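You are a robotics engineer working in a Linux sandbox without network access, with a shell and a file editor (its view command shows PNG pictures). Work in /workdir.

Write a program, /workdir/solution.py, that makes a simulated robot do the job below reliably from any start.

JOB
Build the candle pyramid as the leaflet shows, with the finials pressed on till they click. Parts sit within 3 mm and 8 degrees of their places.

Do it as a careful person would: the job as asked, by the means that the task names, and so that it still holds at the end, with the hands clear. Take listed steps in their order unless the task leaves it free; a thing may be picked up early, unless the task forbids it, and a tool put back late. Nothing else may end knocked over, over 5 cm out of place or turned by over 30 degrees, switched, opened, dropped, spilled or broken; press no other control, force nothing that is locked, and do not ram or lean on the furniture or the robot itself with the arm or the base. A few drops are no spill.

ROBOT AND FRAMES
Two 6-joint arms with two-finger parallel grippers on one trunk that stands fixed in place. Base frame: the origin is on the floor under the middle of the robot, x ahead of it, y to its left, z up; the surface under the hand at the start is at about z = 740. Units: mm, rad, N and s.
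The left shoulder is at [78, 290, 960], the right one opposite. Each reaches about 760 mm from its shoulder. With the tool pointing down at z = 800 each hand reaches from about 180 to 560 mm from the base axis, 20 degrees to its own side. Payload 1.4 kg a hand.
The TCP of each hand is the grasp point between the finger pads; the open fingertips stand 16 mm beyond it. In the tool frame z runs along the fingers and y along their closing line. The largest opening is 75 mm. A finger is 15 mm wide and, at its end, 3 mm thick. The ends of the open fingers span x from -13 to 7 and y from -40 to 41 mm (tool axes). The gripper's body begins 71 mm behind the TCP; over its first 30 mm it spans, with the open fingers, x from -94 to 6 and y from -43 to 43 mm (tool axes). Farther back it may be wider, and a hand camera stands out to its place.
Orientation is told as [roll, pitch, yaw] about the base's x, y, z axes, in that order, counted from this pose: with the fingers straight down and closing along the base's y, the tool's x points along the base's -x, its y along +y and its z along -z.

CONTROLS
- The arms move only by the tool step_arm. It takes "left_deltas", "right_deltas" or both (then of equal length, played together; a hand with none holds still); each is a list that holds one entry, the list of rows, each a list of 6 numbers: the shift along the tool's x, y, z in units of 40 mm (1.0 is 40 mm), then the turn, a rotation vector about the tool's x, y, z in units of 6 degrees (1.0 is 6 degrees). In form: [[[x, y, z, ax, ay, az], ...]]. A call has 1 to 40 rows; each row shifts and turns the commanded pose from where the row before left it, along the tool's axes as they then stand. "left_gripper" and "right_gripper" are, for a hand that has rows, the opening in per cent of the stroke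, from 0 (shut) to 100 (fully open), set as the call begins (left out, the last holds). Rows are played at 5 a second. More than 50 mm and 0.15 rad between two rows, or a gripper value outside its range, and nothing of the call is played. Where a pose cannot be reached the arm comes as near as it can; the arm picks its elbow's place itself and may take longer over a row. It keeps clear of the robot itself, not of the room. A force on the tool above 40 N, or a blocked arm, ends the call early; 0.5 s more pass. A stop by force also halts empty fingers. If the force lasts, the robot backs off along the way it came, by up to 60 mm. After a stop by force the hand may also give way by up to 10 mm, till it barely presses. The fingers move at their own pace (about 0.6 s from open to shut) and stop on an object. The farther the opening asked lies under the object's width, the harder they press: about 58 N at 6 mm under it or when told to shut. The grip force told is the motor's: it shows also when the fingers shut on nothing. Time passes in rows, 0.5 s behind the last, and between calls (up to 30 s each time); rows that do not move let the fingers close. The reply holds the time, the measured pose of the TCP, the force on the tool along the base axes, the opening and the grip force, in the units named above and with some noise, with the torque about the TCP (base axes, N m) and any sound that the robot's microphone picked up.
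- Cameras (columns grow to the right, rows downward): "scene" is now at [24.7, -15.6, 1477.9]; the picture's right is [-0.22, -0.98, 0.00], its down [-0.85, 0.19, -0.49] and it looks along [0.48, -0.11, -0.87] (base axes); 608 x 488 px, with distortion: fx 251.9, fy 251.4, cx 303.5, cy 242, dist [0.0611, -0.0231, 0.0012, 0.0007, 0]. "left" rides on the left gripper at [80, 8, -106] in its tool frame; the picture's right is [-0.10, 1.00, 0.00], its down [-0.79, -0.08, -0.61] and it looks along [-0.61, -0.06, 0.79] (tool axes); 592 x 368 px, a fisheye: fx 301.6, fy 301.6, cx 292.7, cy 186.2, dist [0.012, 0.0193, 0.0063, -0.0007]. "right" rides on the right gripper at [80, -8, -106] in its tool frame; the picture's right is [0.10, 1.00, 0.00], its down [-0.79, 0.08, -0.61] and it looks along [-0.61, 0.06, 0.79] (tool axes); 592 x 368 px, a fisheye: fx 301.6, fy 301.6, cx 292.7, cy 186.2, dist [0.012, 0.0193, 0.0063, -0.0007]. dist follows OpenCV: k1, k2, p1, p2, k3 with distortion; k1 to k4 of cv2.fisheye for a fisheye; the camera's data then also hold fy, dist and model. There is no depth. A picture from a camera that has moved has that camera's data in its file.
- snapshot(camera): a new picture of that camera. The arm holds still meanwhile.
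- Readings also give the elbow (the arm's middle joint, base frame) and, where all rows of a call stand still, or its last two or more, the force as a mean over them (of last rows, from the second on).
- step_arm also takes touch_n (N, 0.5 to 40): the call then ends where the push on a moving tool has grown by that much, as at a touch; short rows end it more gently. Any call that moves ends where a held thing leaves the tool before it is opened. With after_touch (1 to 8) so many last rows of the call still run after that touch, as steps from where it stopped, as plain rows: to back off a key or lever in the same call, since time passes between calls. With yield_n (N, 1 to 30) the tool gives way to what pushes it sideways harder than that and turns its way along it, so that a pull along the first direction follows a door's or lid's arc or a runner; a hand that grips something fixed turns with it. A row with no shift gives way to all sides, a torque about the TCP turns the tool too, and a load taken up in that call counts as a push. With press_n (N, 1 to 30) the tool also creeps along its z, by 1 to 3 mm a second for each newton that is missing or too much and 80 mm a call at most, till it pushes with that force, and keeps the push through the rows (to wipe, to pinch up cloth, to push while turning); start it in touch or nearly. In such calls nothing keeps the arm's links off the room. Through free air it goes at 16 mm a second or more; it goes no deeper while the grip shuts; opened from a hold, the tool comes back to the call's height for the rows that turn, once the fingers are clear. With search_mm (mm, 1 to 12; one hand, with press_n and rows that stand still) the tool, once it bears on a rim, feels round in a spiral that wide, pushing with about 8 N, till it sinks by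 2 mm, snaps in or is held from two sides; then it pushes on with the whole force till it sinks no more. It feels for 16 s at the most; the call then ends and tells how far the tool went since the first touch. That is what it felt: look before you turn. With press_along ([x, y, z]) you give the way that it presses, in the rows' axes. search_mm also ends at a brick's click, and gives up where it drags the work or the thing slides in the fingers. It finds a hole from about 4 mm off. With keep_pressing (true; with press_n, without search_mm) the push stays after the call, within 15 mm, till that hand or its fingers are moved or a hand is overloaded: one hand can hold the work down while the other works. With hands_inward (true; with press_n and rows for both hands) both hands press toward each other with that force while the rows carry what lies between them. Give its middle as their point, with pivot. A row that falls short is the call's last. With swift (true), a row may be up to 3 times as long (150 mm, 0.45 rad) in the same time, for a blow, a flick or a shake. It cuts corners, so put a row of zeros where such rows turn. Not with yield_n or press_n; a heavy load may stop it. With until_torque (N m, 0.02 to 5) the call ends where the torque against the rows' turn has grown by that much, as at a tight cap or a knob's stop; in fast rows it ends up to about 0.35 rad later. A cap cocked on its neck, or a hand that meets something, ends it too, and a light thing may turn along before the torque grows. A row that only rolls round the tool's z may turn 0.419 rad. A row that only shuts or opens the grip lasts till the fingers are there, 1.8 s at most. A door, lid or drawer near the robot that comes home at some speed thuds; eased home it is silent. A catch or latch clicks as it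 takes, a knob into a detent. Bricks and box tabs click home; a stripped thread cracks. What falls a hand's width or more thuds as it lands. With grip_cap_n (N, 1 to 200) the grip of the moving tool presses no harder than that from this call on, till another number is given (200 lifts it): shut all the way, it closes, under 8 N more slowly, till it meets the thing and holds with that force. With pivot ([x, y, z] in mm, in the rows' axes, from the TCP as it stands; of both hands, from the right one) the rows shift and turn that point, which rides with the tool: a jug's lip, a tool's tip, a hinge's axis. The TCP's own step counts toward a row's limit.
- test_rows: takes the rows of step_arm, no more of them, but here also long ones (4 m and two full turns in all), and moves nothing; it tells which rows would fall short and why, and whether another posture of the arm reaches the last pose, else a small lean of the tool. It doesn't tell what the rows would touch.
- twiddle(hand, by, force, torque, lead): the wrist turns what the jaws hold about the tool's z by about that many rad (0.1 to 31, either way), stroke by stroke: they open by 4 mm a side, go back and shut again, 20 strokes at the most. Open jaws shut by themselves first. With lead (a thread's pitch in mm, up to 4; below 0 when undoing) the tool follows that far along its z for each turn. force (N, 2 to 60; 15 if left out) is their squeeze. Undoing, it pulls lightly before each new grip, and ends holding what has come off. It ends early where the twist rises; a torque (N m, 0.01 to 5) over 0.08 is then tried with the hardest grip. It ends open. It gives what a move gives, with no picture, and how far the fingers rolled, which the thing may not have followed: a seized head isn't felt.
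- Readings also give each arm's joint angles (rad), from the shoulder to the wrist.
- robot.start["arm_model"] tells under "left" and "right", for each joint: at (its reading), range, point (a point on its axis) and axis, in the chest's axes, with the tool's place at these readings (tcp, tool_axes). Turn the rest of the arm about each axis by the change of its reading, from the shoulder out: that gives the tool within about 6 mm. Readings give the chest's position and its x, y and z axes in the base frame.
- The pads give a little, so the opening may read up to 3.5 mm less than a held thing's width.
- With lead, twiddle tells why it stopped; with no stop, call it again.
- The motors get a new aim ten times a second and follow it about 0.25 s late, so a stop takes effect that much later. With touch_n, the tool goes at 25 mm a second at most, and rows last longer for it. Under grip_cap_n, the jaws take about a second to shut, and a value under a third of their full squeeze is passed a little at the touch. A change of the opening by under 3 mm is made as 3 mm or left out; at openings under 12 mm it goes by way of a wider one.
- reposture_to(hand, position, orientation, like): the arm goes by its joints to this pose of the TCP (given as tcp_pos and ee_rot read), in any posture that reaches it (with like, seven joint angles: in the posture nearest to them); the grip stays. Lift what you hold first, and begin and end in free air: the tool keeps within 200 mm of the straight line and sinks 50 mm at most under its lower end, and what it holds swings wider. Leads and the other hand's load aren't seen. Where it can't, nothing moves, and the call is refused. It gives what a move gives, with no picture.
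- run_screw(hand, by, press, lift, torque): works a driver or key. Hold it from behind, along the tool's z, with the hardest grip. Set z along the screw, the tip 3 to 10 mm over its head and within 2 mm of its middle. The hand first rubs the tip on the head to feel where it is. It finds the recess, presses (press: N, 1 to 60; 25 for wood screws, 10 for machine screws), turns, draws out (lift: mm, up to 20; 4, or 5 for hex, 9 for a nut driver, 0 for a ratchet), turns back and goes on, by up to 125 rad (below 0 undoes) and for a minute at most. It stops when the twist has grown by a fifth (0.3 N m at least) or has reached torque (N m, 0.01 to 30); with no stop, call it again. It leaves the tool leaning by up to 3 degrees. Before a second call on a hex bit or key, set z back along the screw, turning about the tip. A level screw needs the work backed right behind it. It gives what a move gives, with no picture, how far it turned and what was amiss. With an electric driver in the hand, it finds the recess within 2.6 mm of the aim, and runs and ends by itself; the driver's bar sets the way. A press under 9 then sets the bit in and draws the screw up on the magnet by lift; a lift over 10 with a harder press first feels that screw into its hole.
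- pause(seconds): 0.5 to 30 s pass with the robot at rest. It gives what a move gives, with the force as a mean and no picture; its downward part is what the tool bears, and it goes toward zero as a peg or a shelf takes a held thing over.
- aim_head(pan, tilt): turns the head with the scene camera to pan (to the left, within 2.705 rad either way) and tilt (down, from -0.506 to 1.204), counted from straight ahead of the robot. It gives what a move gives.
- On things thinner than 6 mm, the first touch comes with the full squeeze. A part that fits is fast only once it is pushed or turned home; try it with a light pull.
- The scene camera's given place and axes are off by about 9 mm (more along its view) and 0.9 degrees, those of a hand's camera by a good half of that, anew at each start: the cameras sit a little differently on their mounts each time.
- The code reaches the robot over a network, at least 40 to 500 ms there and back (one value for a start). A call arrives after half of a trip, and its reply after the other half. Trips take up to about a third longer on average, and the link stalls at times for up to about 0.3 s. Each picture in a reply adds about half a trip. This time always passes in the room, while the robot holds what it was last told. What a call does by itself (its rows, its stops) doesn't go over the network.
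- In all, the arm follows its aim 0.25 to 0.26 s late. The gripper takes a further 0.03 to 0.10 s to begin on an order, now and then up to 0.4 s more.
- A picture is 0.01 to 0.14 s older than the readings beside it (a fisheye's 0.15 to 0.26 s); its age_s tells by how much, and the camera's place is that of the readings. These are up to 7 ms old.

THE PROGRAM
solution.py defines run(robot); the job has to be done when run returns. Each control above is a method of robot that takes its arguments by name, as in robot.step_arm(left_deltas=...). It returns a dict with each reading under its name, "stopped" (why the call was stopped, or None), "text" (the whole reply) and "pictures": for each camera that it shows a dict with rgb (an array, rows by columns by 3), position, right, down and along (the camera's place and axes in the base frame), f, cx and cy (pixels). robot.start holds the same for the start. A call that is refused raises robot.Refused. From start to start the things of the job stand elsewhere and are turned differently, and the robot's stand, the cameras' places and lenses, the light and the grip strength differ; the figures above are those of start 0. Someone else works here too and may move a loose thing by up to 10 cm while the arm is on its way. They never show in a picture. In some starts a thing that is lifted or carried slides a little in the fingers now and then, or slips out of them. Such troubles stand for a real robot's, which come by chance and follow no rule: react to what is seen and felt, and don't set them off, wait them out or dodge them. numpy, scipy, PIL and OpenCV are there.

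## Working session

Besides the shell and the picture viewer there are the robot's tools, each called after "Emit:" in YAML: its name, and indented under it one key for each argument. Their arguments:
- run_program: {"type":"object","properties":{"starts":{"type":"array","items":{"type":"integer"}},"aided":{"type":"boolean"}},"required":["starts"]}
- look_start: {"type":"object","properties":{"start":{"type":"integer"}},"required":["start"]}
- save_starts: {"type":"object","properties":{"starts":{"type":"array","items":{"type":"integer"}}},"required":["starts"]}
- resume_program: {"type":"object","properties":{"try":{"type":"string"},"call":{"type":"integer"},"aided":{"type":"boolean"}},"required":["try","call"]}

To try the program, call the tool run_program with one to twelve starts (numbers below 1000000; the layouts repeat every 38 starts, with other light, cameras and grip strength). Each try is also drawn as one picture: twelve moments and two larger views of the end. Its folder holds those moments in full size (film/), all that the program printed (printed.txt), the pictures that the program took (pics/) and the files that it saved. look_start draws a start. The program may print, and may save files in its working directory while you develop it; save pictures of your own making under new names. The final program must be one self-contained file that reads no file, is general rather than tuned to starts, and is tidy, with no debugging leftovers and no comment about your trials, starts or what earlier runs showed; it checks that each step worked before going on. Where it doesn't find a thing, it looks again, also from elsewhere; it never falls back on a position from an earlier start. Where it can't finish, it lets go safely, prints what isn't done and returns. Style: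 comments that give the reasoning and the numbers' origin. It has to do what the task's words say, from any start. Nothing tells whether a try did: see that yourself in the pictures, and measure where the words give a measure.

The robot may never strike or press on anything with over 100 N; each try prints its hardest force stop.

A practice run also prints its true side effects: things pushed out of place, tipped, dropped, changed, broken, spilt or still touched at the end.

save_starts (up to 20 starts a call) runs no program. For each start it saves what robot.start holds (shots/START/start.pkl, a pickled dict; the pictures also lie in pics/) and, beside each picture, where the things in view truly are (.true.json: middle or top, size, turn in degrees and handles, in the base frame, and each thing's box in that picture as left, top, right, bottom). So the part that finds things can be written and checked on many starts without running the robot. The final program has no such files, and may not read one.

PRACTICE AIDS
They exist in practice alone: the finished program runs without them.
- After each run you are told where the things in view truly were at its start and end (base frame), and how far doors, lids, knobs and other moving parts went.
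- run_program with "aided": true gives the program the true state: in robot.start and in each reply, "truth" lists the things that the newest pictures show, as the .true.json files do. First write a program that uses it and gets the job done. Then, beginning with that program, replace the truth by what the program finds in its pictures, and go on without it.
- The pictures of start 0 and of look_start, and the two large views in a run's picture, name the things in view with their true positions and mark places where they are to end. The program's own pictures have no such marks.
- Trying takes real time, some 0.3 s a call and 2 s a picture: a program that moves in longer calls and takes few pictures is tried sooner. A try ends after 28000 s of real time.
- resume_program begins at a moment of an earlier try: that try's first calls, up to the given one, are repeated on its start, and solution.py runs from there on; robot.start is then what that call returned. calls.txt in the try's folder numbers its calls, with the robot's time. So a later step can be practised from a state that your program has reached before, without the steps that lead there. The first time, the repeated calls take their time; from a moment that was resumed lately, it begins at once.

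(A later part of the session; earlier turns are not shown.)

```bash
cd /workdir && cat src/p8*.py
```

```text
# ---------------------------------------------------------------- the job

# The leaflet's steps after the base: the part, what carries it, where on that its foot goes, and the mouths.
STEPS = [(TURNTABLE, BASE, [23.2 * UP], [7.8]),
         (TREE, TURNTABLE, TREE_HOLES - 7.4 * UP, [7.2]),
         (PILLAR, BASE, PILLAR_HOLES - 12 * UP, [12]),
         (CANDLE, BASE, CUPS, [10.5]),
         (CROWN, BASE, [130 * UP], [17]),
         (FINIAL, PILLAR, [131 * UP], [8]),
         (SHAFT, CROWN, [-100 * UP], [125, 20]),
         (WHEEL, SHAFT, [148.6 * UP], [13.4])]
TIGHT = CANDLE, FINIAL
REGRASP = 5.0       # the cost of setting a part down and taking it anew
AWKWARD = 7.0       # a grasp that costs more is worth avoiding
HOPELESS = 25.0     # what it counts to have no grasp at all


def seats_on(things, step):
    shape, carrier, feet, mouths = step
    seats = [Seat(shape, thing, frame(foot), mouths) for thing in things if thing.shape is carrier for foot in feet]
    return sorted(seats, key=lambda seat: -seat.place[0])   # far ones first, while the way to them is free


def pyramid_on(base, steps):
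    """The base with the seats of all parts that these steps put on it."""
    things = [base]
    for step in steps:
        things += seats_on(things, step)
    return things


def is_tippy(thing):
    return thing.shape in (TREE, PILLAR, SHAFT) and not tilt_of(thing.pose)


def carried(things, way):
    return [Thing(thing.shape, way @ thing.pose, FIXED) for thing in things]


def swept(parts, base, way):
    """The parts that the base would brush on that move."""
    centres = np.linspace(base.place, moved(way, base.place), 5)[:, :2]
    gaps = [cKDTree(moved(part.pose, part.shape.skin)[:, :2]).query(centres)[0] - BASE.radius for part in parts]
    return [part for part, gap in zip(parts, gaps) if gap.min() < min(gap[0] - 0.5, 11)]


class Builder(Handler):
    site = np.zeros(3)  # where the base was last found to stand well
    ready_for = None    # the number of the step that the bench was last made ready for

    def build(self):
        if not self.things:  #DEV-
            self.get_to_know()
            checkpoint(self, "survey")  #DEV
        for _ in range(40):     # twice the number of parts, since some may have to be set again
            if not self.persist():
                return
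        raise Trouble("parts keep coming off")

    def advance(self, thorough):
        """Sets the next part in the leaflet's order and tells whether there was one. If not, the hands go clear."""
        for number, step in enumerate(STEPS):
            if self.open_seats(step):
                if any(arm.held and arm.held.shape is not step[0] for arm in self.arms):
                    self.deliver(self.places_aside())
                if thorough and not any(arm.held for arm in self.arms):
                    self.prepare(number)
                self.fill(self.open_seats(step)[0])
                checkpoint(self, step[0].name)  #DEV
                return True
        self.back_off(True)
        return False

    def prepare(self, number):
        if np.linalg.norm(self.one(BASE).place - self.site) > 15:
            self.set_base(number)
        elif number != self.ready_for:
            self.clear_behind(number)
        self.site = self.one(BASE).place
        if number != self.ready_for and STEPS[number][0] is PILLAR:
            self.square_turntable()
        self.ready_for = number

    def get_to_know(self):
        """Surveys the bench, and looks again from elsewhere while that fails or a part is missing."""
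        for pan in (0, 0.25, -0.25):
            try:
                self.survey(pan)
                break
            except Trouble as trouble:
                print(f"Trouble: {trouble}.")
        else:
            raise Trouble("the kit cannot be made out")
        for _ in range(2):
            if any(len(self.all(shape)) < count for shape, count in COUNTS.items() if shape is not LEAFLET):
                self.take_stock()

    def persist(self):
        """Advances by one part, and after trouble tries anew. The last tries leave out what only prepares."""
        for attempt in range(9):
            try:
                return self.advance(attempt < 5)
            except Trouble as trouble:
                print(f"Trouble: {trouble}.")
                note("TROUBLE", trouble); trouble_hook(self)  #DEV
                self.recover(isinstance(trouble, Changed), attempt % 3 == 2)
        raise Trouble("too many tries have failed")

    def recover(self, changed, afresh):
        """Backs off, and takes stock if the bench has changed. To begin afresh, it also empties the hands."""
        for arm in self.arms:
            if not arm.is_parked():
                self.mishaps.append(arm.pose)
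                arm.doubt += np.diag([0.004, 0.004]) ** 2   # a contact may have taught it wrong leads
        for attempt in range(4):
            try:
                self.back_off(afresh and attempt < 2)
            except Trouble as trouble:
                print(f"Trouble: {trouble}.")
                note("TROUBLE2", trouble)  #DEV
                changed = True
            if all(arm.is_parked() for arm in self.arms):
                return self.take_stock() if changed or afresh else None
        raise Trouble("an arm cannot get clear")

    def back_off(self, emptied):
        for arm in sorted(self.arms, key=lambda arm: (arm.held is not None, -arm.opening)):
            if arm.held and arm.held.clicked:
                seats = [seat for step in STEPS if step[0] is arm.held.shape for seat in seats_on(self.things, step)]
                self.finish([arm], min(seats, key=lambda seat: np.linalg.norm(seat.offset(arm.held))))
            if arm.held and emptied and self.best_place(self.places_aside())[0] < np.inf:
                self.deliver(self.places_aside())
            self.park(arm)

    def places_aside(self):
        """Where the held part can be put down: as it would rest, or failing that, however it sits in the fingers."""
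        part, relief = self.arms[0].held or self.arms[1].held, self.relief()
        stations = self.stations_for(part.shape, relief)
        for station in stations:
            station.rest = REGRASP * is_tippy(station)
        for spot, heading, lean in itertools.product(self.free_spots(relief, part.shape.reach + 10), (-45, 0, 45), (0, 30)):
            rotation = attitude(heading * DEG, lean * DEG)
            depth = -(np.r_[FINGER_POINTS, moved(part.local, part.shape.skin)] @ rotation[2]).min()
            stations.append(Seat(part.shape, None, frame(spot + (depth + 2) * UP, rotation) @ part.local))
            stations[-1].rest = HOPELESS
        return stations

    def open_seats(self, step):
        self.one(step[1])
        return [seat for seat in seats_on(self.things, step)
                if not any(part.parent is seat.parent and seat.has(part, 5) for part in self.all(seat.shape))]

    def loose(self, shape):
        return [part for part in self.all(shape) if part.parent is None]

    def pick_cost(self, part, relief):
        return Holds(self.arms, part, relief).costs.min()

    def set_base(self, number):
        """Slides and turns the base by one of its cups, if need be, so that all seats and all parts can be got at."""
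        base = self.one(BASE)
        group = [base] + [thing for thing in self.things if base in thing.chain()[1:]]
        for _ in range(7):  # the cup turns a little in the grip, and parts may have to be moved in between
            parts = [part for shape in (FINIAL, TREE, TURNTABLE, CROWN, WHEEL) for part in self.loose(shape)]
            move = self.plan_base(group, parts, number)
            blocking = swept(parts, base, move[0]) if move else []
            if blocking:
                self.move_aside(blocking[0], *carried([base], move[0]))
                continue
            if move:
                self.drag(group, *move)
            if not (self.clear_behind(number) or move):
                return

    def plan_base(self, group, parts, number):
        """The best move for the base, if any is worth while. The parts can be taken out of its way."""
        base, small = group[0], sorted((part for part in parts if part.shape.is_small), key=lambda part: -part.middle[0])
        now = {part: self.pick_cost(part, self.relief([part])) for part in parts}
        at_best = {part: np.clip(self.pick_cost(part, self.relief([*group, part])), AWKWARD, 3 * HOPELESS) for part in small}

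        def cost(way, limit):
            there, gone = Thing(BASE, way @ base.pose, FIXED), swept(parts, base, way)
            total = sum(2 * REGRASP + now[part] for part in gone)
            for part in small:
                if total < limit and part not in gone and np.linalg.norm(part.middle - there.middle) < 250:
                    then = self.pick_cost(part, self.relief([*group, *gone, part], [there]))
                    total += np.clip(then, at_best[part], 3 * HOPELESS) - at_best[part]
            return total + self.hardest_seat(there, number, limit - total)

        shifts = [np.zeros(3)] + [length * level(way * DEG) for length in (20, 40, 60, 85, 115) for way in range(90, 271, 30)]
        cups = [Thing(CUP, frame(cup), FIXED, base) for cup in CUPS]
        return self.plan_slide(group, cups, shifts, range(-42, 43, 14), cost, parts)

    def shift_rack(self, part):
        """Makes room for a part by sliding the long rack, by less than what would count as out of place."""
        for rack in self.all(LONG_RACK):
            riders = [shaft for shaft in self.loose(SHAFT) if stands_in(shaft, rack)]
            home, group = self.homes.setdefault(rack, rack.place), [rack, *riders, *self.all(SLEEVE)]
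            shifts = [home - rack.place + length * level(way * DEG) for length in (25, 40) for way in range(0, 360, 45)]
            bars = [Thing(BAR, frame([0, y, 0], turn_z(90 * DEG)), FIXED, rack) for y in (-30, 0, 30)]
            move = self.plan_slide(group, bars, shifts, [0],
                                   lambda way, limit: self.pick_cost(part, self.relief([part, *group], carried(group, way))))
            if move:
                self.drag(group, *move)

    def square_turntable(self):
        """Turns the turntable back by one of its trees, since setting them may have spun it."""
        turntable, trees = self.one(TURNTABLE), self.all(TREE)
        for _ in range(3):
            spin = -wrapped(bearing(turntable.local[:3, 0]), 90 * DEG) / DEG
            note("SPIN", spin)  #DEV
            move = abs(spin) > 3 and self.plan_slide([turntable, *trees], trees, [np.zeros(3)], [spin],
                                                     lambda way, limit: HOPELESS * np.allclose(way, np.eye(4)))
            if not move:
                return
            self.drag([turntable, *trees], *move)

    def plan_slide(self, group, handles, shifts, spins, cost, movable=()):
        """The move of a thing, with what stands in it, that lowers the cost most for the least effort, if one does."""
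        thing, fixed, others, whole = group[0], self.relief([*group, *movable]), self.relief(group), self.relief()
        holds = [Holds(self.arms, handle, whole, picking=False) for handle in handles]
        tools, openings = np.reshape([each.tools for each in holds], (-1, 4, 4)), np.ravel([each.openings for each in holds])
        moves = [(1 + np.linalg.norm(shift) / 70 + (spin / 35) ** 2, shift, spin * DEG) for shift in shifts for spin in spins]
        least, best = cost(np.eye(4), np.inf), None
        for effort, shift, spin in sorted(moves, key=lambda move: move[0]):
            shares = np.linspace(0, 1, 5)
            ways = frame(thing.place + shares[:, None] * shift, turn_z(shares * spin)) @ frame(-thing.place)
            gaps = fixed.gaps(moved(ways @ thing.pose, thing.shape.skin), below=-1.0)
            if effort + 1.5 > least or gaps.min() < min(gaps[0], 11):
                continue
            total = effort + cost(ways[-1], least - effort)
            if total < least:
                drags = np.stack([each.costs for each in holds], 1).reshape(2, -1)
                for (arm, each), way in itertools.product(zip(self.arms, drags), ways[2::2]):
                    each[each < np.inf] += pose_costs(arm, way @ tools[each < np.inf], others, openings.max())
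                if drags.min() < np.inf:
                    which, grasp = np.unravel_index(drags.argmin(), drags.shape)
                    least, best = total, (ways[-1], self.arms[which], tools[grasp], openings[grasp])
                    note("  base move", thing.shape.name, shift, spin / DEG, total - effort, drags.min())  #DEV
        return best

    def drag(self, group, way, arm, tool, opening):
        thing, slack = group[0], group[0].slack
        self.grasp(arm, thing, tool, opening, opening - PICK_ROOM)
        try:
            arm.glide(way @ arm.pose, 5.0, learn=False)
        finally:
            for each in group:
                if each.parent not in group:
                    each.hang(each.parent, way @ each.pose, each.slack)
            self.release(arm)
        thing.slack = slack * [4, 4, 1, 1, 1, 3]
        self.see([arm], thing)
        thing.slack = slack
        note("  base now", thing.place, bearing(thing.local[:3, 0]) / DEG)  #DEV

    def foresee(self, base, number, without=(), besides=()):
        """The relief as it will be when the step of that number begins."""
        used = [BASE] + [step[0] for step in STEPS[:number]]
        return self.relief([*without, *(thing for thing in self.things if thing.shape in used or thing.foot is not None)],
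                           [*besides, *pyramid_on(base, STEPS[:number])])

    def hardest_seat(self, base, now, limit):
        """The cost of the hardest seat from this step on, on a base in that place, or any cost over the limit."""
        worst = 0.0
        for number in (3, 5, 1, 2, 6, 7):   # the likeliest to be hard come first
            if number >= now and worst < min(limit, HOPELESS):
                relief = self.foresee(base, number)
                for seat in seats_on(pyramid_on(base, STEPS[:number]), STEPS[number]):
                    if worst < min(limit, HOPELESS):
                        worst = max(worst, seat.find_holds(self.arms, relief).costs.min())
        return min(worst, HOPELESS)

    def clear_behind(self, now):
        """Brings parts of later steps out from where the growing pyramid would shut them in; tells whether there were any."""
        base, cleared = self.one(BASE), False
        for number, step in list(enumerate(STEPS))[now + 1:]:
            for part in self.loose(step[0]):
                cost = self.pick_cost(part, self.foresee(base, number + 1, self.all(step[0])))
                if cost > AWKWARD and self.pick_cost(part, self.relief([part])) < cost - REGRASP:
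                    self.move_aside(part, base)
                    cleared = True
        return cleared

    def move_aside(self, part, base):
        """Puts the part where it can be got at when its turn comes, with the pyramid growing on that base."""
        number = [step[0] for step in STEPS].index(part.shape)
        seat = seats_on(pyramid_on(base, STEPS[:number]), STEPS[number])[-1]
        seat.find_holds(self.arms, self.foresee(base, number))
        stations = self.stations(seat, self.relief([part], pyramid_on(base, STEPS[:number + 1])))
        note("CLEAR", part.shape.name, part.middle.round())  #DEV
        self.lift(self.fetch(*self.best_pick([part], stations)[1:]))
        self.deliver(stations)

    def fill(self, seat):
        """Brings a part to the seat, by way of places on the bench if no one grasp will do."""
        for _ in range(5):
            relief, places = self.relief(), [seat]
            stuck = [part for part in self.loose(seat.shape) if seat.has(part, 30)]
            seat.find_holds(self.arms, self.relief(stuck))
            if stuck and seat.shape in TIGHT and np.hypot(*seat.offset(stuck[0])[:2]) < 4 and tilt_of(stuck[0].pose) < 12 * DEG:
                # It has found its way in. Lifting a finial from here could pull its pillar out.
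                if self.finish([self.fetch(*self.best_pick(stuck, places)[1:])], seat):
                    return
                continue
            if not any(arm.held for arm in self.arms):
                parts = stuck or self.loose(seat.shape)
                if parts and all(self.pick_cost(part, self.relief([part])) > 2 * AWKWARD for part in parts):
                    self.shift_rack(parts[0])
                    relief = self.relief()
                cost, *pick = self.best_pick(parts, places)
                if cost > seat.holds.costs.min() + REGRASP + 4:
                    places += self.stations(seat, relief)
                    cost, *pick = self.best_pick(parts, places)
                note("FETCH", seat.shape.name, "for", seat.place, "cost", cost)  #DEV
                self.lift(self.fetch(*pick))
            if len(places) == 1 and self.best_place(places)[0] > seat.holds.costs.min() + 3 * REGRASP:
                places += self.stations(seat, relief)
            if self.deliver(places):
                return
        raise Trouble(f"the {seat.shape.name} does not come to sit")

    def stations(self, seat, relief):
        """Free places on the bench, each with the cost of getting a part from there to the seat."""
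        stations = self.stations_for(seat.shape, relief)
        for station in stations:
            station.find_holds(self.arms, relief)
        for _ in range(3):
            onward = np.min([place.holds.least + place.rest for place in [seat] + stations], 0)
            for station in stations:
                station.rest = REGRASP * (1 + 3 * is_tippy(station)) + (station.holds.costs + onward).min()
        return stations

    def stations_for(self, shape, relief):
        turns = turn_z(np.arange(0, 360, 45) * DEG)
        stations = [Seat(shape, None, frame(spot, spin) @ rest) for rest in shape.rests()
                    for spot in self.free_spots(relief, min(shape.reach, np.inf if tilt_of(rest) else shape.radius + 20) + 10)
                    for spin in (turns if tilt_of(rest) else turns[:1])]
        if shape is TREE:
            # A hand that has taken a lying tree meets the bench before the tree is upright. But a
            # candle cup takes the tree's foot at a slant, and there it can be taken anew.
            stations += [Seat(TREE, self.one(BASE), frame(cup + 10 * UP, spin @ turn_y(20 * DEG)) @ frame(-5 * UP))
                         for cup in CUPS for spin in turns]
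        return stations

    def free_spots(self, relief, radius):
        """The roomiest spots within easy reach of the left arm, of the right one and of both."""
        heights = relief.layers[0][tuple(np.moveaxis(GRID[..., :2] - relief.CORNER, -1, 0).astype(int))]
        bench = ndimage.binary_fill_holes(ndimage.binary_closing(self.bare, iterations=3))
        room, headroom = (GRID_STEP * ndimage.distance_transform_edt(free) for free in (bench & (heights == 0), heights < 60))
        stretch = [(np.abs(np.linalg.norm((GRID - arm.calibration.root)[..., :2], axis=2) - 390) - 40).clip(0) for arm in self.arms]
        merits, spots = np.where(room > radius, room.clip(None, radius + 35) + 0.3 * headroom.clip(None, 160), -np.inf), []
        for penalty in [np.maximum(*stretch), *stretch] * 2:
            if merits.max() > -np.inf:
                spots.append(GRID.reshape(-1, 3)[np.argmax(merits - 0.5 * penalty)])
                merits[np.linalg.norm(GRID - spots[-1], axis=2) < 80] = -np.inf
        return spots

    def best_pick(self, parts, places):
        """The cheapest way to take one of the parts to one of the places."""
        picks = [(np.inf, None, None, None)]
        onward = np.min([place.holds.least + place.rest for place in places] or [np.inf], 0)
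        for part in parts:
            holds = Holds(self.arms, part, self.relief([part]))
            costs = holds.costs + onward + self.unease(holds.tools)
            picks.append((costs.min(), part, holds, np.unravel_index(costs.argmin(), costs.shape)))
        return min(picks, key=lambda pick: pick[0])

    def fetch(self, part, holds, choice):
        if part is None:
            raise Trouble("no part for this step can be got at")
        arm = self.arms[choice[0]]
        note("  pick", part.middle, "tilt %.0f" % (tilt_of(part.pose) / DEG), arm.name, holds.costs[choice], holds.tools[choice[1:]][:3, 2])  #DEV
        self.grasp(arm, part, holds.tools[choice[1:]], holds.openings[choice[1:]], GRASPS[part.shape].widths[choice[1]])
        self.take(arm, part, GRASPS[part.shape].crossings[choice[1]])
        return arm

    def best_place(self, places):
        """The cheapest of the places for the part as it sits in the hand, with the spin to give it there."""
        arm, relief, choices = self.arms[self.arms[0].held is None], self.relief(), [(np.inf, None, None, None)]
        for place in places:
            spins = SPINS[::9] if GRASPS[place.shape].keyed else SPINS
            tools = place.pose @ spins @ inverse(arm.held.local)
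            costs = np.minimum(*(pose_costs(arm, tools, relief, arm.opening + 2 + RELEASE_ROOM, place.lift, reserve)
                                 + 4 * (1 - reserve) for reserve in (0, 1)))
            costs += place.rest + self.unease(tools) + 25 * tools[:, 2, 1] ** 2
            choices.append((costs.min(), arm, place, spins[costs.argmin()]))
        return min(choices, key=lambda choice: choice[0])

    def deliver(self, places):
        """Puts the held part down in the best of the places; tells whether it now sits in the pyramid."""
        cost, arm, seat, spin = self.best_place(places)
        if np.isinf(cost):
            raise Trouble("there is no place for the part as it is held")
        note("  deliver", "SEAT" if seat.mouths else "station", seat.middle, cost - seat.rest, (seat.pose @ spin @ inverse(arm.held.local))[:3, 2])  #DEV
        seat = Seat(seat.shape, seat.parent, seat.local @ spin, seat.mouths)
        return self.finish(self.place(arm, seat), seat)

    def finish(self, arms, seat):
        """Presses the held part home if it is a tight one, lets go of it and looks whether it sits."""
        arm, part = arms[0], arms[0].held
        home = not seat.mouths or part.shape not in TIGHT or part.clicked or self.press(arm, seat)
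        part.hang(None, seat.pose, sigmas(1, 2.5, 1.5, 1) if seat.mouths else sigmas(2.5, 2, 10, 1) if seat.parent else STANDING)
        if part.clicked:
            seat.keep(part)
        self.release(arm)
        if seat.parent:
            self.see(arms, part, self.landmarks(seat))
            note("RESULT", part.middle - seat.middle, tilt_of(part.pose) / DEG)  #DEV
            if seat.mouths and seat.has(part, 2.5 if home else 1.2):
                seat.keep(part)
            if self.fallen():
                raise Changed("a part of the pyramid does not show")
        self.park(self.other(arm))
        return part.parent is not None
```

```bash
cd /workdir && cat src/p7*.py
```

```text
# ---------------------------------------------------------------- handling

# A held part's slack in the tool's axes. The pads leave it least along and about their own plane.
GRIPPED = np.array([1.0, 0.3, 1.0, 0.5 * DEG, 1.5 * DEG, 0.5 * DEG])
AIM = 0.65  # how well a part is lined up before it goes down; the chamfers catch nearly twice that


class Seat(Thing):
    """A place for a part. Its mouths are the heights over it at which the part has to find a hole or a pin."""

    def __init__(self, shape, parent, local, mouths=()):
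        super().__init__(shape, local, FIXED, parent)
        self.mouths, self.lift = mouths, max(mouths, default=0) + 22
        self.holds, self.rest = None, 0.0 if mouths else np.inf     # the grasps here, the cost of the way on

    def find_holds(self, arms, relief):
        self.holds = Holds(arms, self, relief, RELEASE_ROOM if self.mouths else PICK_ROOM, max(self.lift, HOVER), False)
        return self.holds

    def tool(self, part, height):
        """The tool's pose that has the held part so high over the seat."""
        return shifted(self.pose @ inverse(part.local), height * UP)

    def offset(self, part):
        return part.place - self.place

    def has(self, part, within):
        # No part can be too low, nor can the shaft be aside in its two holes, so that is mostly the look's error.
        x, y, z = part.middle - self.middle
        aside = np.hypot(x, y) * (0.35 if self.shape is SHAFT and within < 10 else 1)
        return np.hypot(aside, max(z, -0.4 * z)) < within and tilt_of(part.pose) < 2 * within * DEG

    def keep(self, part):
        """Counts the part as built in here."""
        part.hang(self.parent, part.pose, SEATED)
        part.foot = self.local[:3, 3]
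        part.reseat()


def stands_in(part, rack):
    return part.shape is SHAFT and rack.shape.distance(moved(inverse(rack.pose), part.place[None]))[0] < 1


class Handler(Bench):
    """Looks at parts, picks them up and puts them into their seats."""

    def other(self, arm):
        return self.arms[arm is self.arms[0]]

    def relief(self, without=(), besides=()):
        things = [thing for thing in self.things if thing not in without and thing.parent not in self.arms]
        return Relief([*things, *besides], self.clutter)

    def unease(self, tools):
        """A cost for tool poses within some 30 degrees of one that had trouble, so that a new try differs."""
        return sum(4 * (np.linalg.norm((tools - pose)[..., 3], axis=-1) < 70)
                   * np.exp(-((tools - pose)[..., :3] ** 2).sum((-1, -2)) / 0.6) for pose in self.mishaps)

    def way(self, arm, goal):
        """The way up, across and down to a set of joint angles, and how near it comes to the other arm."""
        way = over_the_top(arm, goal, self.relief())
        return way, distance_between(arm, np.vstack(way), self.other(arm))

    def travel(self, arm, goal, opening=None):
        (up, across, down), distance = self.way(arm, goal)
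        if distance < 12 and distance < distance_between(arm, arm.angles, self.other(arm)) - 3:
            raise Trouble("the arms are in each other's way")
        if len(up) > 1:
            arm.follow(up[1:])
        arm.drop_trim()
        arm.sweep(down[0], opening)
        if len(down) > 1:
            arm.settle(arm.pose_at(down[0]), arm.place, 2.0)
            arm.follow(down[1:])
        self.check_hold(arm)

    def park(self, arm):
        """Parks the arm, after the other one if that has the freer way."""
        other = self.other(arm)
        if not arm.is_parked():
            distance = self.way(arm, arm.parked)[1]
            if distance < 30 and not other.is_parked() and self.way(other, other.parked)[1] > distance:
                self.travel(other, other.parked)
            self.travel(arm, arm.parked)

    def check_hold(self, arm):
        if arm.held and arm.opening < arm.grip_width - 3:
            name, arm.held = arm.held.shape.name, None
            self.things = [thing for thing in self.things if thing.parent is not arm]
            raise Changed(f"the {name} has left the fingers")

    def look(self, arms, subjects, wary=False):
        """Measures the subjects, and the large things near them, in a new picture of each of the arms.

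        It gives the quality of each subject in each picture, or nan where it is hidden. A wary
        look also makes sure that those large things have not been moved.
        """
        views = self.views = [View(self.picture(arm.name), arm.mount, FIXED, arm) for arm in arms]
        self.check_hold(arms[0])
        near = sorted((thing for thing in self.large() if thing not in subjects),
                      key=lambda thing: np.linalg.norm(thing.middle - subjects[0].middle))
        pairs = []
        for arm, view in zip(arms, views):
            view.screen_with(arm.hand + arm.body() + self.other(arm).hand + [Thing(WRIST, self.other(arm).pose, FIXED)])
            shown = [thing for thing in near[:3] if visible(view, thing, self.things) > 0.3][:2]
            pairs += [(view, thing) for thing in shown + [part for part in subjects if visible(view, part, self.things) > 0.05]]
        slacks = {thing: thing.slack for subject in subjects for thing in subject.chain()
                  if thing in self.things and thing.foot is None}
        for doubt in (1, 3, 10):
            # A part may have slid in the fingers or on the bench, so a poor fit gets a wider search.
            for thing in self.things:
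                thing.reseat()
            for thing, slack in slacks.items():
                thing.slack = slack * (doubt if thing is arms[0].held else min(doubt, 3))
            fits = dict(zip(pairs, measure(pairs, self.things)))
            for thing, slack in slacks.items():
                thing.slack = slack
            qualities = np.array([[fits[view, thing].quality if (view, thing) in fits and fits[view, thing].count >= Fit.FEWEST
                                   else np.nan for view in views] for thing in subjects])
            if not (qualities < GOOD).any() or doubt > 1 and ((qualities[-1] > GOOD).any() or not arms[0].held):
                break
        seen(self, views, fits, subjects)  #DEV
        for arm in arms:
            arm.keep_trim()
        for (_, thing), fit in fits.items() if wary else ():
            if thing not in subjects and fit.share > 0.4 and fit.quality < 0.7 * GOOD:
                raise Changed(f"the {thing.shape.name} is not where it was seen")
        return qualities

    def see(self, arms, part, landmarks=()):
        """Measures a part against some landmarks. One at least has to show, and the first has to fit if it does."""
        qualities = self.look(arms, [*landmarks, self.whole(part)])
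        good = (qualities > GOOD).any(1)
        if landmarks and not good[0] and (qualities[0] > 0).any():
            raise Changed("the pyramid is not as it was")
        if not good[-1] or landmarks and not good[:-1].any():
            raise Trouble(f"the {(landmarks[0] if good[-1] else part).shape.name} is not where it was expected")

    def landmarks(self, seat):
        """What shows where a seat is: the pyramid as a whole, then the parts that the new one has to meet."""
        mates = self.all({CROWN: PILLAR, FINIAL: CROWN, SHAFT: TURNTABLE}.get(seat.shape))
        return [self.whole(thing) for thing in dict.fromkeys([self.one(BASE), *mates, seat.parent])]

    def identify(self, arm, part):
        """Makes sure from close by that the part lies as it was thought to. Small ones are easily mistaken."""
        middle, axis = part.middle, part.pose[:3, 2]
        quality, pose = self.look([arm], [part], wary=True)[0, 0], part.pose
        if np.isnan(quality):
            return
        self.things.remove(part)
        if part.shape.is_small or quality < GOOD:
            trials = [self.try_pose(part.shape, guess, self.views, 1.0) for guess in guesses(part.shape, pose, part.shape.rests())]
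            quality, pose = max([(quality + 0.05, pose)] + trials, key=lambda trial: trial[0])
        if quality < GOOD + 0.05:
            self.mirages.append(middle)
            raise Changed(f"the {part.shape.name} is not where it was seen")
        part.hang(part.parent, pose, part.slack)
        self.things.append(part)
        if np.linalg.norm(part.middle - middle) > 8 or pose[:3, 2] @ axis < np.cos(15 * DEG):
            raise Trouble(f"the {part.shape.name} lies otherwise than it seemed")

    def grasp(self, arm, part, tool, opening, width):
        """Grips the part with the tool at that pose, as it is relative to the part."""
        offset, axis = shifted(tool, -part.middle), part.pose[:3, 2]
        self.park(self.other(arm))
        self.travel(arm, arm.angles_at(shifted(tool, HOVER * UP)), opening)
        if any(thing.parent is part for thing in self.things):
            self.see([arm], part)
        else:
            self.identify(arm, part)

        def goal(height):
            swing = wrapped(bearing(part.pose[:3, 2]) - bearing(axis)) * (axis[2] < 0.6)
            return frame(part.middle + height * UP, turn_z(swing)) @ offset

        arm.settle(goal(HOVER), arm.place, 2.0)
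        arm.glide(goal(0.5))
        # In the shade between the fingers a dark part shows only faintly.
        if self.look([arm], [self.whole(part)])[0, 0] < 0.6 * GOOD:
            raise Trouble(f"the {part.shape.name} is not between the fingers")
        arm.settle(goal(0), arm.place, 1.2)
        note("   at grasp", arm.place - goal(0)[:3, 3])  #DEV
        arm.grip(0)
        note("   opening", arm.opening, width, twist_of(inverse(arm.pose) @ part.pose)[:3])  #DEV
        if not width - 5.5 < arm.opening < width + 2:
            shut = arm.opening
            arm.grip(opening)
            raise Trouble(f"the fingers shut to {shut:.0f} mm on the {part.shape.name}")

    def take(self, arm, part, crossing):
        """Counts the gripped part as held. The pads have turned it straight about the point between them."""
        local = inverse(arm.pose) @ part.pose
        crossing, axis = moved(local, crossing), local[:3, 2]
        straight = unit(axis * ([0, 1, 0] if abs(axis[1]) > 0.75 else [1, 0, 1]))
        local = frame(crossing * [1, 0, 1], turn_between(axis, straight)) @ shifted(local, -crossing)
        part.hang(arm, arm.pose @ local, GRIPPED)
        arm.held, arm.grip_width = part, arm.opening

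    def lift(self, arm):
        """Lifts the held part. The shaft can bind in its sleeve and take the rack along; then both are set down again."""
        part, start = arm.held, arm.angles
        sleeves = [Seat(SHAFT, rack, inverse(rack.pose) @ part.pose) for rack in self.all(LONG_RACK) if stands_in(part, rack)]
        arm.glide(shifted(arm.pose, (56 if sleeves else 30) * UP), 6.0, learn=False)
        for sleeve in sleeves:
            self.look(self.observe(arm, sleeve, part.place), [part])
            if self.has_risen(sleeve.parent, part.pose @ inverse(sleeve.local)):
                arm.follow(between(arm.angles, start, 10), learn=False)
                part.hang(None, sleeve.pose, STANDING)
                self.release(arm)
                raise Changed("the rack has come along with the shaft")
        self.see([arm], part)

    def has_risen(self, rack, pose):
        """Whether the latest pictures show the rack rather near that pose in the air than where it stood."""
        trials = [double(rack, 3 * STANDING), double(rack, sigmas(5, 8, 4, 5))]
        trials[1].local = pose
        qualities = [max([GOOD] + [fit.quality for fit in measure([(view, trial) for view in self.views], self.things)])
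                     for trial in trials]
        note("  rack", np.array(qualities), trials[0].place - rack.place, trials[1].place - rack.place)  #DEV
        return trials[np.argmax(qualities)].place[2] > TABLE + 8

    def observe(self, worker, seat, point):
        """Brings the other hand to where it best sees what the worker's own camera cannot: how far off the point is."""
        arm, relief = self.other(worker), self.relief()
        angles = viewpoints(arm, point)
        angles = angles[body_gaps(arm, angles, hand_points(75)[::12]) > 40]
        angles = np.vstack([some[relief.gaps(arm_points(arm, some), below=22.0) >= 20] for some in np.array_split(angles, 8)])
        eyes = moved(arm.pose_at(angles), arm.mount[None, :3, 3])[:, 0]
        own = unit(point - moved(worker.pose, arm.mount[:3, 3]))
        merits = np.linalg.norm(np.cross(unit(point - eyes), own), axis=1) / (np.linalg.norm(point - eyes, axis=1) + 100)
        merits /= 1 + self.unease(arm.pose_at(angles)) / 4
        mates = self.all(PILLAR) if seat.shape is CROWN else [seat.parent]
        blocking = [thing for thing in self.things if thing not in (worker.held, *mates)]
        blocking += worker.hand + [Thing(WRIST, worker.pose, FIXED)]
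        near = [np.vstack([moved(thing.pose, thing.shape.skin) for thing in things]) for things in ([worker.held], mates)]
        near = [points[np.argsort(np.linalg.norm(points - point, axis=1))[:len(points) // 2:len(points) // 40]] for points in near]
        checked = np.zeros(len(merits), bool)
        while len(merits) and merits.max() > 0:
            best = merits.argmax()
            if checked[best]:
                way = np.vstack(over_the_top(arm, angles[best], relief))
                if distance_between(arm, way, worker) > 45:
                    note("   observer", eyes[best] - point, merits[best] * 300, len(merits), checked.sum())  #DEV
                    self.travel(arm, angles[best], 75)
                    return [worker, arm]
                merits[best] = 0
            elif distance_between(arm, angles[best], worker, seat.offset(worker.held)[2]) > 45:
                same = np.linalg.norm(eyes - eyes[best], axis=1) < 1
                merits[same] *= (unhidden(near[0], eyes[best], blocking + mates)
                                 * (0.2 + unhidden(near[1], eyes[best], blocking + [worker.held])) / 1.2)
                checked |= same
            else:
                merits[best] = 0
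        return [worker]

    def place(self, arm, seat):
        """Brings the held part into the seat, but for a last bit that it slides by itself. Gives the arms that watch."""
        part, arms = arm.held, [arm]
        # A shaft that was taken anew may still be through the crown.
        mouths = [mouth for mouth in seat.mouths if mouth < seat.offset(part)[2] + 20 or np.hypot(*seat.offset(part)[:2]) > 10]
        if len(mouths) == len(seat.mouths):
            self.travel(arm, arm.angles_at(seat.tool(part, seat.lift)))
            arm.settle(seat.tool(part, seat.lift), part.place, 2.0)
        if seat.parent:
            arms = self.observe(arm, seat, seat.place + (np.mean(mouths or 10) + 5) * UP)
            self.see(arms, part, self.landmarks(seat))
        else:
            self.look(arms, [part])
        if not mouths:
            arm.settle(seat.tool(part, seat.lift), part.place, 1.0)
            arm.glide(seat.tool(part, -2), 5.0, learn=False)
        for mouth in mouths:
            if not any(self.enter(arms, seat, mouth) for _ in range(4)):
                raise Trouble(f"the {part.shape.name} does not go in")
        if seat.offset(part)[2] > 4.5 and part.shape not in (TREE, PILLAR, FINIAL, SHAFT):
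            step = arm.nudge(seat.tool(part, 1), part.place, 1.0, 0, 1.5 * DEG)
            arm.follow(between(arm.angles, arm.angles + step, 4), learn=False)
            note("   lowered", seat.offset(part))  #DEV
        return arms

    def enter(self, arms, seat, mouth):
        """Lines the held part up over a mouth and dips it in. If it meets the rim, it is raised again."""
        arm, part = arms[0], arms[0].held
        if np.isinf(pose_costs(arm, seat.tool(part, 1)[None], self.relief(), arm.opening + 2, 0, 0)[0]):
            raise Trouble(f"the {part.shape.name} has slid in the fingers")
        # The crown meets four tenons at once and the shaft two holes, so these two have to be straighter.
        askew = (0.5 if part.shape in (CROWN, SHAFT) else 1.2) * DEG
        if seat.offset(part)[2] > mouth + 11:
            arm.settle(seat.tool(part, seat.offset(part)[2]), part.place, 2.0, askew=askew)
            arm.glide(seat.tool(part, mouth + 6), 6.0)
        # At its second mouth the shaft is led by the first, where nudges would mostly bind it.
        led = mouth < seat.mouths[0]
        for attempt in range(3 if led else 6):
            arc = arm.rates(part.place)[:, 1]
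            if attempt or not led:
                arm.settle(shifted(seat.tool(part, mouth), 5 * arc / arc[2]), part.place, (0.65 + led) * AIM, 2.5, askew)
            self.see(arms, part, self.landmarks(seat))
            arc, over = arm.rates(part.place)[:, 1], seat.offset(part)[2] - mouth
            miss = np.hypot(*(seat.offset(part) - arc / arc[2] * over)[:2])
            tilt = turn_vector(part.pose[:3, :3] @ seat.pose[:3, :3].T) * [1, 1, part.shape is CROWN]
            note("   miss", (seat.offset(part) - arc / arc[2] * over)[:2], "h", over, tilt / DEG)  #DEV
            if miss < (1 + led) * AIM and 0.5 < over < 9 and np.linalg.norm(tilt) < (1.5 + led) * askew:
                break
        if miss > 2.5 * (1 + led) * AIM or over > 12 or np.linalg.norm(tilt) > 3 * DEG:
            return False
        for _ in range(2):
            if seat.offset(part)[2] > mouth - 2:
                arm.dip(seat.offset(part)[2] - mouth + 4, part.place)
                note("   dipped", seat.offset(part) - mouth * UP)  #DEV
        self.look(arms, [*self.landmarks(seat), part])
        note("   seen", seat.offset(part) - mouth * UP)  #DEV
        depth, aside = mouth - seat.offset(part)[2], np.hypot(*seat.offset(part)[:2])
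        # The turntable tips under a tree before its peg is far in.
        deep = depth > 1.5 and aside < (min(1 + 0.4 * depth, 3) if part.shape is TREE else 3)
        caught = depth > 0.7 and aside < (2 if led or part.shape in (PILLAR, CANDLE) else 1) * AIM
        if (deep or caught) and (part.shape is not PILLAR or self.press(arm, seat)):
            return True
        arm.glide(shifted(arm.pose, (mouth + 7 - seat.offset(part)[2]) * UP), 4.0, learn=False)
        return False

    def press(self, arm, seat):
        """Presses the held part down ever harder, and tells whether that has worked.

        A finial has to click, a candle has to reach the bottom, and a pillar has to be so far in that it cannot topple.
        """
        part, home = arm.held, False
        for force in (3, 6, 9) if part.shape is PILLAR else range(4, 41, 4):
            try:
                arm.push(force, part.place, 2.0 * (force < 10 and part.shape is not FINIAL))
            except Stopped:
                break
            note("   push", force, seat.offset(part))  #DEV
            height = seat.offset(part)[2] + Arm.GIVE * force
            home = {PILLAR: height < 7, CANDLE: force >= 12 and height < 1}.get(part.shape, part.clicked)
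            if home:
                break
        arm.relax()
        return home or part.clicked

    def release(self, arm):
        arm.held = None
        arm.relax()
        arm.grip(arm.opening + 2 + RELEASE_ROOM)
        arm.follow(ascent(arm, arm.angles, self.relief(), 3)[1:])
```

```bash
cd /workdir && cat src/p6*.py
```

```text
# ---------------------------------------------------------------- room to move

def hand_points(opening):
    """Points on a hand's surface in its tool frame, closest together at the fingertips."""
    return np.vstack([FINGER_POINTS * [1, side, 1] + [0, side * opening / 2, 0] for side in (-1, 1)] + [BODY_POINTS])


FINGER_POINTS = np.vstack([solid.skin(spacing) for solid, spacing in zip(FINGERS[1].solids, (4, 8, 13, 13))])
BODY_POINTS = np.vstack([solid.skin(15.0) for solid in PALM.solids + WRIST.solids])
BALL = unit(np.array([corner for corner in itertools.product((-1, 0, 1), repeat=3) if any(corner)]))


def link_points(arm, angles):
    """Points on the forearm, the wrist and the motor that stands out from it, as balls of 42 mm along them."""
    angles = angles + arm.calibration.zeros
    elbow, wrist, sideways = np.moveaxis(skeleton(angles), -2, 0)
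    motor = sideways - 55 * (turn_z(angles[..., 0]) @ turn_y(slopes(angles)[..., 2]))[..., 0]
    centres = np.stack([wrist + (elbow - wrist) * share for share in np.linspace(0, 1, 6)] + [sideways, motor], -2)
    return (centres[..., None, :] + 42 * BALL).reshape(*angles.shape[:-1], 8 * len(BALL), 3) + arm.calibration.root


class Relief:
    """The heights of all that stands on the bench, on a grid of 1 mm, widened by a range of margins.

    Hands come and go from straight above, so the room under an overhang is of no use to them.
    """
    CORNER, CELLS = np.array([0, -700]), (1000, 1460)
    MARGINS = np.array([0, 1, 2, 3, 4, 6, 8, 11, 15, 20, 26])

    def __init__(self, things, clutter):
        first = ((self.CORNER - GRID[0, 0, :2]) / GRID_STEP)
        cells = [np.clip(np.round(first[k] + np.arange(self.CELLS[k]) / GRID_STEP), 0, GRID.shape[k] - 1) for k in (0, 1)]
        heights = np.int16(clutter[np.ix_(*(index.astype(int) for index in cells))])
        heights[:PLATE_FRONT - 6] = PLATE_TOP - TABLE
        for thing in things + [Thing(PEDESTAL, frame([60, y, TABLE]), FIXED) for y in (-300, 300)]:
            for points in thing.shape.skins:
                self.raise_under(heights, moved(thing.pose, points) - [*self.CORNER, TABLE])
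        layers = [heights]
        for step in np.diff(self.MARGINS):
            disc = np.hypot(*np.mgrid[-step:step + 1, -step:step + 1]) < step + 0.2 + 0.3 * (len(layers) % 2)
            layers.append(cv2.dilate(layers[-1], np.uint8(disc)))
        self.layers = np.stack(layers)

    @staticmethod
    def raise_under(heights, points):
        low = np.maximum(points[:, :2].min(0) - 1, 0).astype(int)
        window = heights[low[0]:max(int(points[:, 0].max()) + 2, 0), low[1]:max(int(points[:, 1].max()) + 2, 0)]
        solid, corners = np.zeros_like(window), np.int32(np.round(points[:, :2] - low))[:, ::-1]
        for height in np.unique(np.round(points[:, 2])) if window.size else ():
            cv2.fillConvexPoly(solid, cv2.convexHull(corners[points[:, 2] >= height - 1]), float(height))
        np.maximum(window, solid, out=window)

    def gaps(self, points, sideways=0.0, below=0.0):
        """For each list of points, the least level distance to anything, less the allowances."""
        x, y = (np.clip(points[..., k] + (0.5 - self.CORNER[k]), 0, self.CELLS[k] - 1).astype(np.int32) for k in (0, 1))
        height = points[..., 2] - TABLE - below
        near = height < self.layers[-1][x, y]
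        gaps = np.full(near.shape, 40.0, np.float32)
        gaps[near] = np.r_[-1, self.MARGINS][(height[near] >= self.layers[:, x[near], y[near]]).sum(0)]
        return (gaps - sideways).min(-1)

    def hides(self, points, eyes):
        """For each point and eye, whether anything stands between them."""
        return self.gaps(np.linspace(points, eyes, 20, axis=-2)[..., 2:, :]) < 0

    def hand_gaps(self, poses, points):
        # The farther from the TCP, the less exactly the hand's shape and place are known.
        allowance = np.clip(np.linalg.norm(points, axis=1) / 20 - 1.5, 0, 5)
        return self.gaps(moved(np.float32(poses), np.float32(points)), allowance, 1.2 + allowance)


def arm_points(arm, angles):
    """Points all over an arm, with what it holds, at one or many sets of joint angles."""
    points = hand_points(arm.opening)[::2]
    if arm.held:
        points = np.r_[points, moved(arm.held.local, arm.held.shape.skin[::len(arm.held.shape.skin) // 250 + 1])]
    return np.concatenate([moved(arm.pose_at(angles), points), link_points(arm, angles)], -2)


def ascent(arm, angles, relief, steps=30):
    """Joint angles that lift the tool in steps of 10 mm.

    It goes straight up at first and while the elbow is well bent. After that it draws back as
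    well, or the shoulder alone lifts it, whichever has more room.
    """
    path = [angles]
    for step in range(steps):
        here = path[-1]
        shifts = 10 * UP - np.array([[0], [4], [8]]) * level(here[0])
        ways = np.r_[arm.angles_at(shifted(arm.pose_at(here), shifts)), [here - [0, 0.02, 0, 0, 0, 0]]]
        straightening = (min(here[2], KINK + 0.65) - ways[:, 2]).clip(0) * (step > 2)
        costs = np.array([0, 0.3, 0.6, 1]) + 30 * straightening + 100 * (leeway(ways) < min(leeway(here), 0.04) - 1e-6)
        if costs.argmin() > 0:
            costs += 10 / relief.gaps(arm_points(arm, ways)).clip(0.5, 20)
        path.append(ways[costs.argmin()])


def over_the_top(arm, goal, relief):
    """The way up from where the arm is and the way down to the goal, high enough to cross between."""
    def clear(angles):
        return relief.gaps(arm_points(arm, angles), below=25.0) >= 20

    ways = [ascent(arm, arm.angles, relief), ascent(arm, goal, relief)]
    heights, ends = [arm.pose_at(way)[:, 2, 3] for way in ways], [np.argmax(clear(way)) for way in ways]
    while max(ends) < len(ways[0]):
        up, down = ways[0][:ends[0] + 1], ways[1][ends[1]::-1]
        across = between(up[-1], down[0], strides(up[-1], down[0], 20, 0.1))
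        if clear(across).all():
            return up, across, down
        ends[int(heights[1][ends[1]] < heights[0][ends[0]])] += 1
    raise Trouble(f"the {arm.name} arm has no free way")


def distance_between(arm, path, other, drop=0.0):
    """How near the arm comes along the path to the other one, also if that is lowered by the drop."""
    points = arm_points(other, other.angles_at(shifted(other.pose, np.unique([0, -drop / 2, -drop])[:, None] * UP)))
    return cKDTree(np.vstack(points)).query(arm_points(arm, path)[..., ::2, :], distance_upper_bound=100)[0].min()


# ---------------------------------------------------------------- grasps

SPINS = frame(rotation=turn_z(np.arange(0, 360, 10) * DEG))
PICK_ROOM, RELEASE_ROOM = 11.0, 7.0     # how much wider than the part the fingers open
HOVER = 48.0    # over a grasp; the fingertips then clear a pillar's top by 13


class Grasps:
    """The ways to hold a part across its axis, as tool poses in the part's frame.

    Each site gives the height over the foot where the pads end, and the part's width there.
    The fingers are at one of the leans (degrees) from the axis, which they cross at one of the
    depths beyond the TCP. A keyed part has holes to line up, so its spin in the hand matters.
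    """
    PAD = np.array([(6.8, 0, 16), (-4.2, 0, 16), (6.8, 0, 4), (-15, 0, 4)])

    def __init__(self, shape, sites, depths, leans, keyed=False, by_ends=False):
        rows = []
        for (rank, (height, width)), depth, lean in itertools.product(enumerate(sites), depths, leans):
            pose = frame(rotation=attitude(0, lean * DEG)) @ frame(-depth * UP)
            crossing = (height - moved(pose, self.PAD)[:, 2].min()) * UP
            if shape.distance(moved(shifted(pose, crossing), hand_points(width + 3))).min() > 0.3:
                # A small forward lean gives the hand's camera its best view, and a deep grip holds best.
                rows.append((shifted(pose, crossing), crossing, width, min(((lean - 20) / 60) ** 2, 2) + (depth / 12) ** 4 + 3 * rank))
        for side, height, lean in itertools.product((-90, 90), (2, 3.5), range(-30, 51, 20)) if by_ends else ():
            # Between foot and tip, to get a lying part out from where its sides cannot be reached.
            pose = frame(rotation=attitude(side * DEG, lean * DEG)) @ frame([-1.3, 0, -12])
            pose = shifted(pose, (height - moved(pose, self.PAD)[:, 2].min()) * UP)
            rows.append((inverse(shape.rests()[1]) @ pose, shape.middle, shape.height, 5 + height / 2))
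        self.poses, self.crossings, self.widths, self.costs = map(np.array, zip(*rows))
        self.keyed = keyed


STEEP, ANY_LEAN = range(-20, 70, 5), range(-120, 121, 10)
GRASPS = {
    CUP: Grasps(CUP, [(2.5, 20.5)], [9], STEEP),
    BAR: Grasps(BAR, [(8, 45)], [9], STEEP),
    TURNTABLE: Grasps(TURNTABLE, [(11, 18)], [7], STEEP, keyed=True),
    CROWN: Grasps(CROWN, [(11.5, 32)], [7], STEEP, keyed=True),
    WHEEL: Grasps(WHEEL, [(28.5, 18)], [7], STEEP),
    TREE: Grasps(TREE, [(15, 21), (24, 18), (35, 13)], [6, 10, 12], [*range(-150, -20, 15), *STEEP, *range(70, 151, 10)]),
    PILLAR: Grasps(PILLAR, [(104, 18), (46, 18)], [4, 11], ANY_LEAN),
    CANDLE: Grasps(CANDLE, [(40, 14)], [4, 12], ANY_LEAN),
    FINIAL: Grasps(FINIAL, [(2.5, 18)], [7, 11, 13], range(-145, 146, 10), by_ends=True),
    SHAFT: Grasps(SHAFT, [(130, 16)], [5, 11.5], ANY_LEAN),
}


def body_gaps(arm, angles, points):
    """How far a hand stays from the robot's body as the readings have it, since the robot refuses to go nearer."""
    # Besides the hand itself it keeps two balls clear, one round the fingertips and one round their roots.
    points, radii = np.r_[points, [(0, 0, 10), (-44, 0, -30)]], np.r_[np.zeros(len(points)), 17, 45]
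    x, y, z = np.moveaxis(moved(shifted(tool_pose(angles), [60, 300 * arm.side, 960]), points), -1, 0)
    plate = x - PLATE_FRONT, z - PLATE_TOP - 15
    pedestal = np.hypot(x - 60, np.abs(y) - 300) - PEDESTAL.radius, z - TABLE - PEDESTAL.height
    return (np.linalg.norm(np.clip([plate, pedestal], 0, None), axis=1).min(0) - radii).min(-1)


def pose_costs(arm, poses, relief, opening, lift=HOVER, reserve=1):
    """How awkward each tool pose is to come down to; infinite where it is out of reach or has no room.

    A plan keeps a reserve of both, since a part never sits in the fingers quite as planned.
    """
    angles = arm.angles_at(np.array([poses, shifted(poses, lift * UP)]))
    # A nearly straight elbow has little reach left for corrections, and makes them coarse.
    spare, angles = leeway(angles - [0, 0, 0.08, 0, 0, 0]).min(0), angles[0]
    left, gaps, points = np.flatnonzero(spare > 0.02 + 0.04 * reserve), np.zeros(len(poses)), hand_points(opening)
    for some in (points[ConvexHull(points).vertices], points[::6], points):
        for batch in np.array_split(left, len(left) * len(some) // 200000 + 1):
            gaps[batch] = relief.hand_gaps(shifted(poses[batch], 2.5 * (1 - reserve) * UP), some)
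            if (poses[batch, 0, 3] < 380).any():    # aims lead by 5 to 10 mm
                gaps[batch] = np.minimum(gaps[batch], (body_gaps(arm, angles[batch], some) - 10) / 3)
        left = left[gaps[left] >= reserve]
    costs = np.full(len(poses), np.inf)
    costs[left] = (8 / gaps[left].clip(0.5, 15) + 0.15 / spare[left].clip(None, 0.5) + 0.25 * (angles[left, 4:] ** 2).sum(1)
                   + (0.9 / (angles[left, 2] - KINK).clip(0.45, 1.2)) ** 4 - 0.3)
    costs[left[relief.gaps(link_points(arm, angles[left]), 8, 8) < 0]] = np.inf
    return costs


class Holds:
    """All grasps of a part at one pose, with their costs.

    The axes of the costs are: arm, grasp, choices that are free again at the next pose, and
    the spin in the hand that a keyed part keeps. A lying part may be taken a little askew,
    since the closing fingers turn it straight.
    """

    def __init__(self, arms, thing, relief, room=PICK_ROOM, lift=HOVER, picking=True):
        grasps, pose = GRASPS[thing.shape], thing.pose
        choices = [(0, room)] + [(0, 6)] * picking + [(k * 15, room + abs(k) * 6) for k in (-1, 1, -2, 2) if picking and tilt_of(pose) > 1]
        skews, rooms = np.array(choices).T[..., None]
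        spins = SPINS[::18] if thing.shape is BAR else SPINS[np.abs((pose @ SPINS)[:, 2, 1]) < 0.4]
        crossings = moved(pose, grasps.crossings)[:, None, None]
        tools = frame(crossings, turn_z(skews * DEG)) @ shifted(pose @ spins @ grasps.poses[:, None, None], -crossings)
        widths = grasps.widths[:, None, None]
        openings = np.broadcast_to(widths + rooms, tools.shape[:3])
        own = grasps.costs[:, None, None] / 2 + (skews * widths / 270) ** 2 + 3 * (rooms < room) + 25 * tools[..., 2, 1] ** 2
        costs = np.array([own] * len(arms))
        for (arm, each), opening in itertools.product(zip(arms, costs), np.unique(openings)):
            each[openings == opening] += pose_costs(arm, tools[openings == opening], relief, opening, lift)
        for (arm, each), (height, cost) in itertools.product(zip(arms, costs), [(lift, 4), (0, 1.5)] * picking):
            # Without a view of the part, the grasp has only the survey to go by.
            free = each < np.inf
            eyes = (tools[free] @ arm.mount)[:, :3, 3] + height * UP
            each[free] += cost * relief.hides(np.broadcast_to(crossings, (*free.shape, 3))[free], eyes)
        axes = (len(tools), -1, len(SPINS) // 4) if grasps.keyed else (len(tools), -1, 1)
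        self.tools, self.openings = tools.reshape(*axes, 4, 4), openings.reshape(axes)
        self.costs = costs.reshape(len(arms), *axes)
        self.least = self.costs.min(2, keepdims=True)


def viewpoints(arm, target):
    """Joint angles that show the target in the part of the hand's picture that the fingers leave free."""
    heading, dip, distance, aside, below = np.array(list(itertools.product(
        np.arange(0, 360, 15) * DEG, np.array([12, 25, 40, 55, 70]) * DEG, (185, 225, 280, 350, 430),
        np.array([-25, 0, 25]) * DEG, np.array([16, 25]) * DEG))).T
    sight = attitude(heading, np.pi / 2 - dip)
    rotation = sight @ turn_x(aside) @ turn_y(below)
    angles = arm.angles_at(frame(target - sight[:, :, 2] * distance[:, None] - rotation @ arm.mount[:3, 3], rotation))
    return angles[leeway(angles) > 0.08]
```

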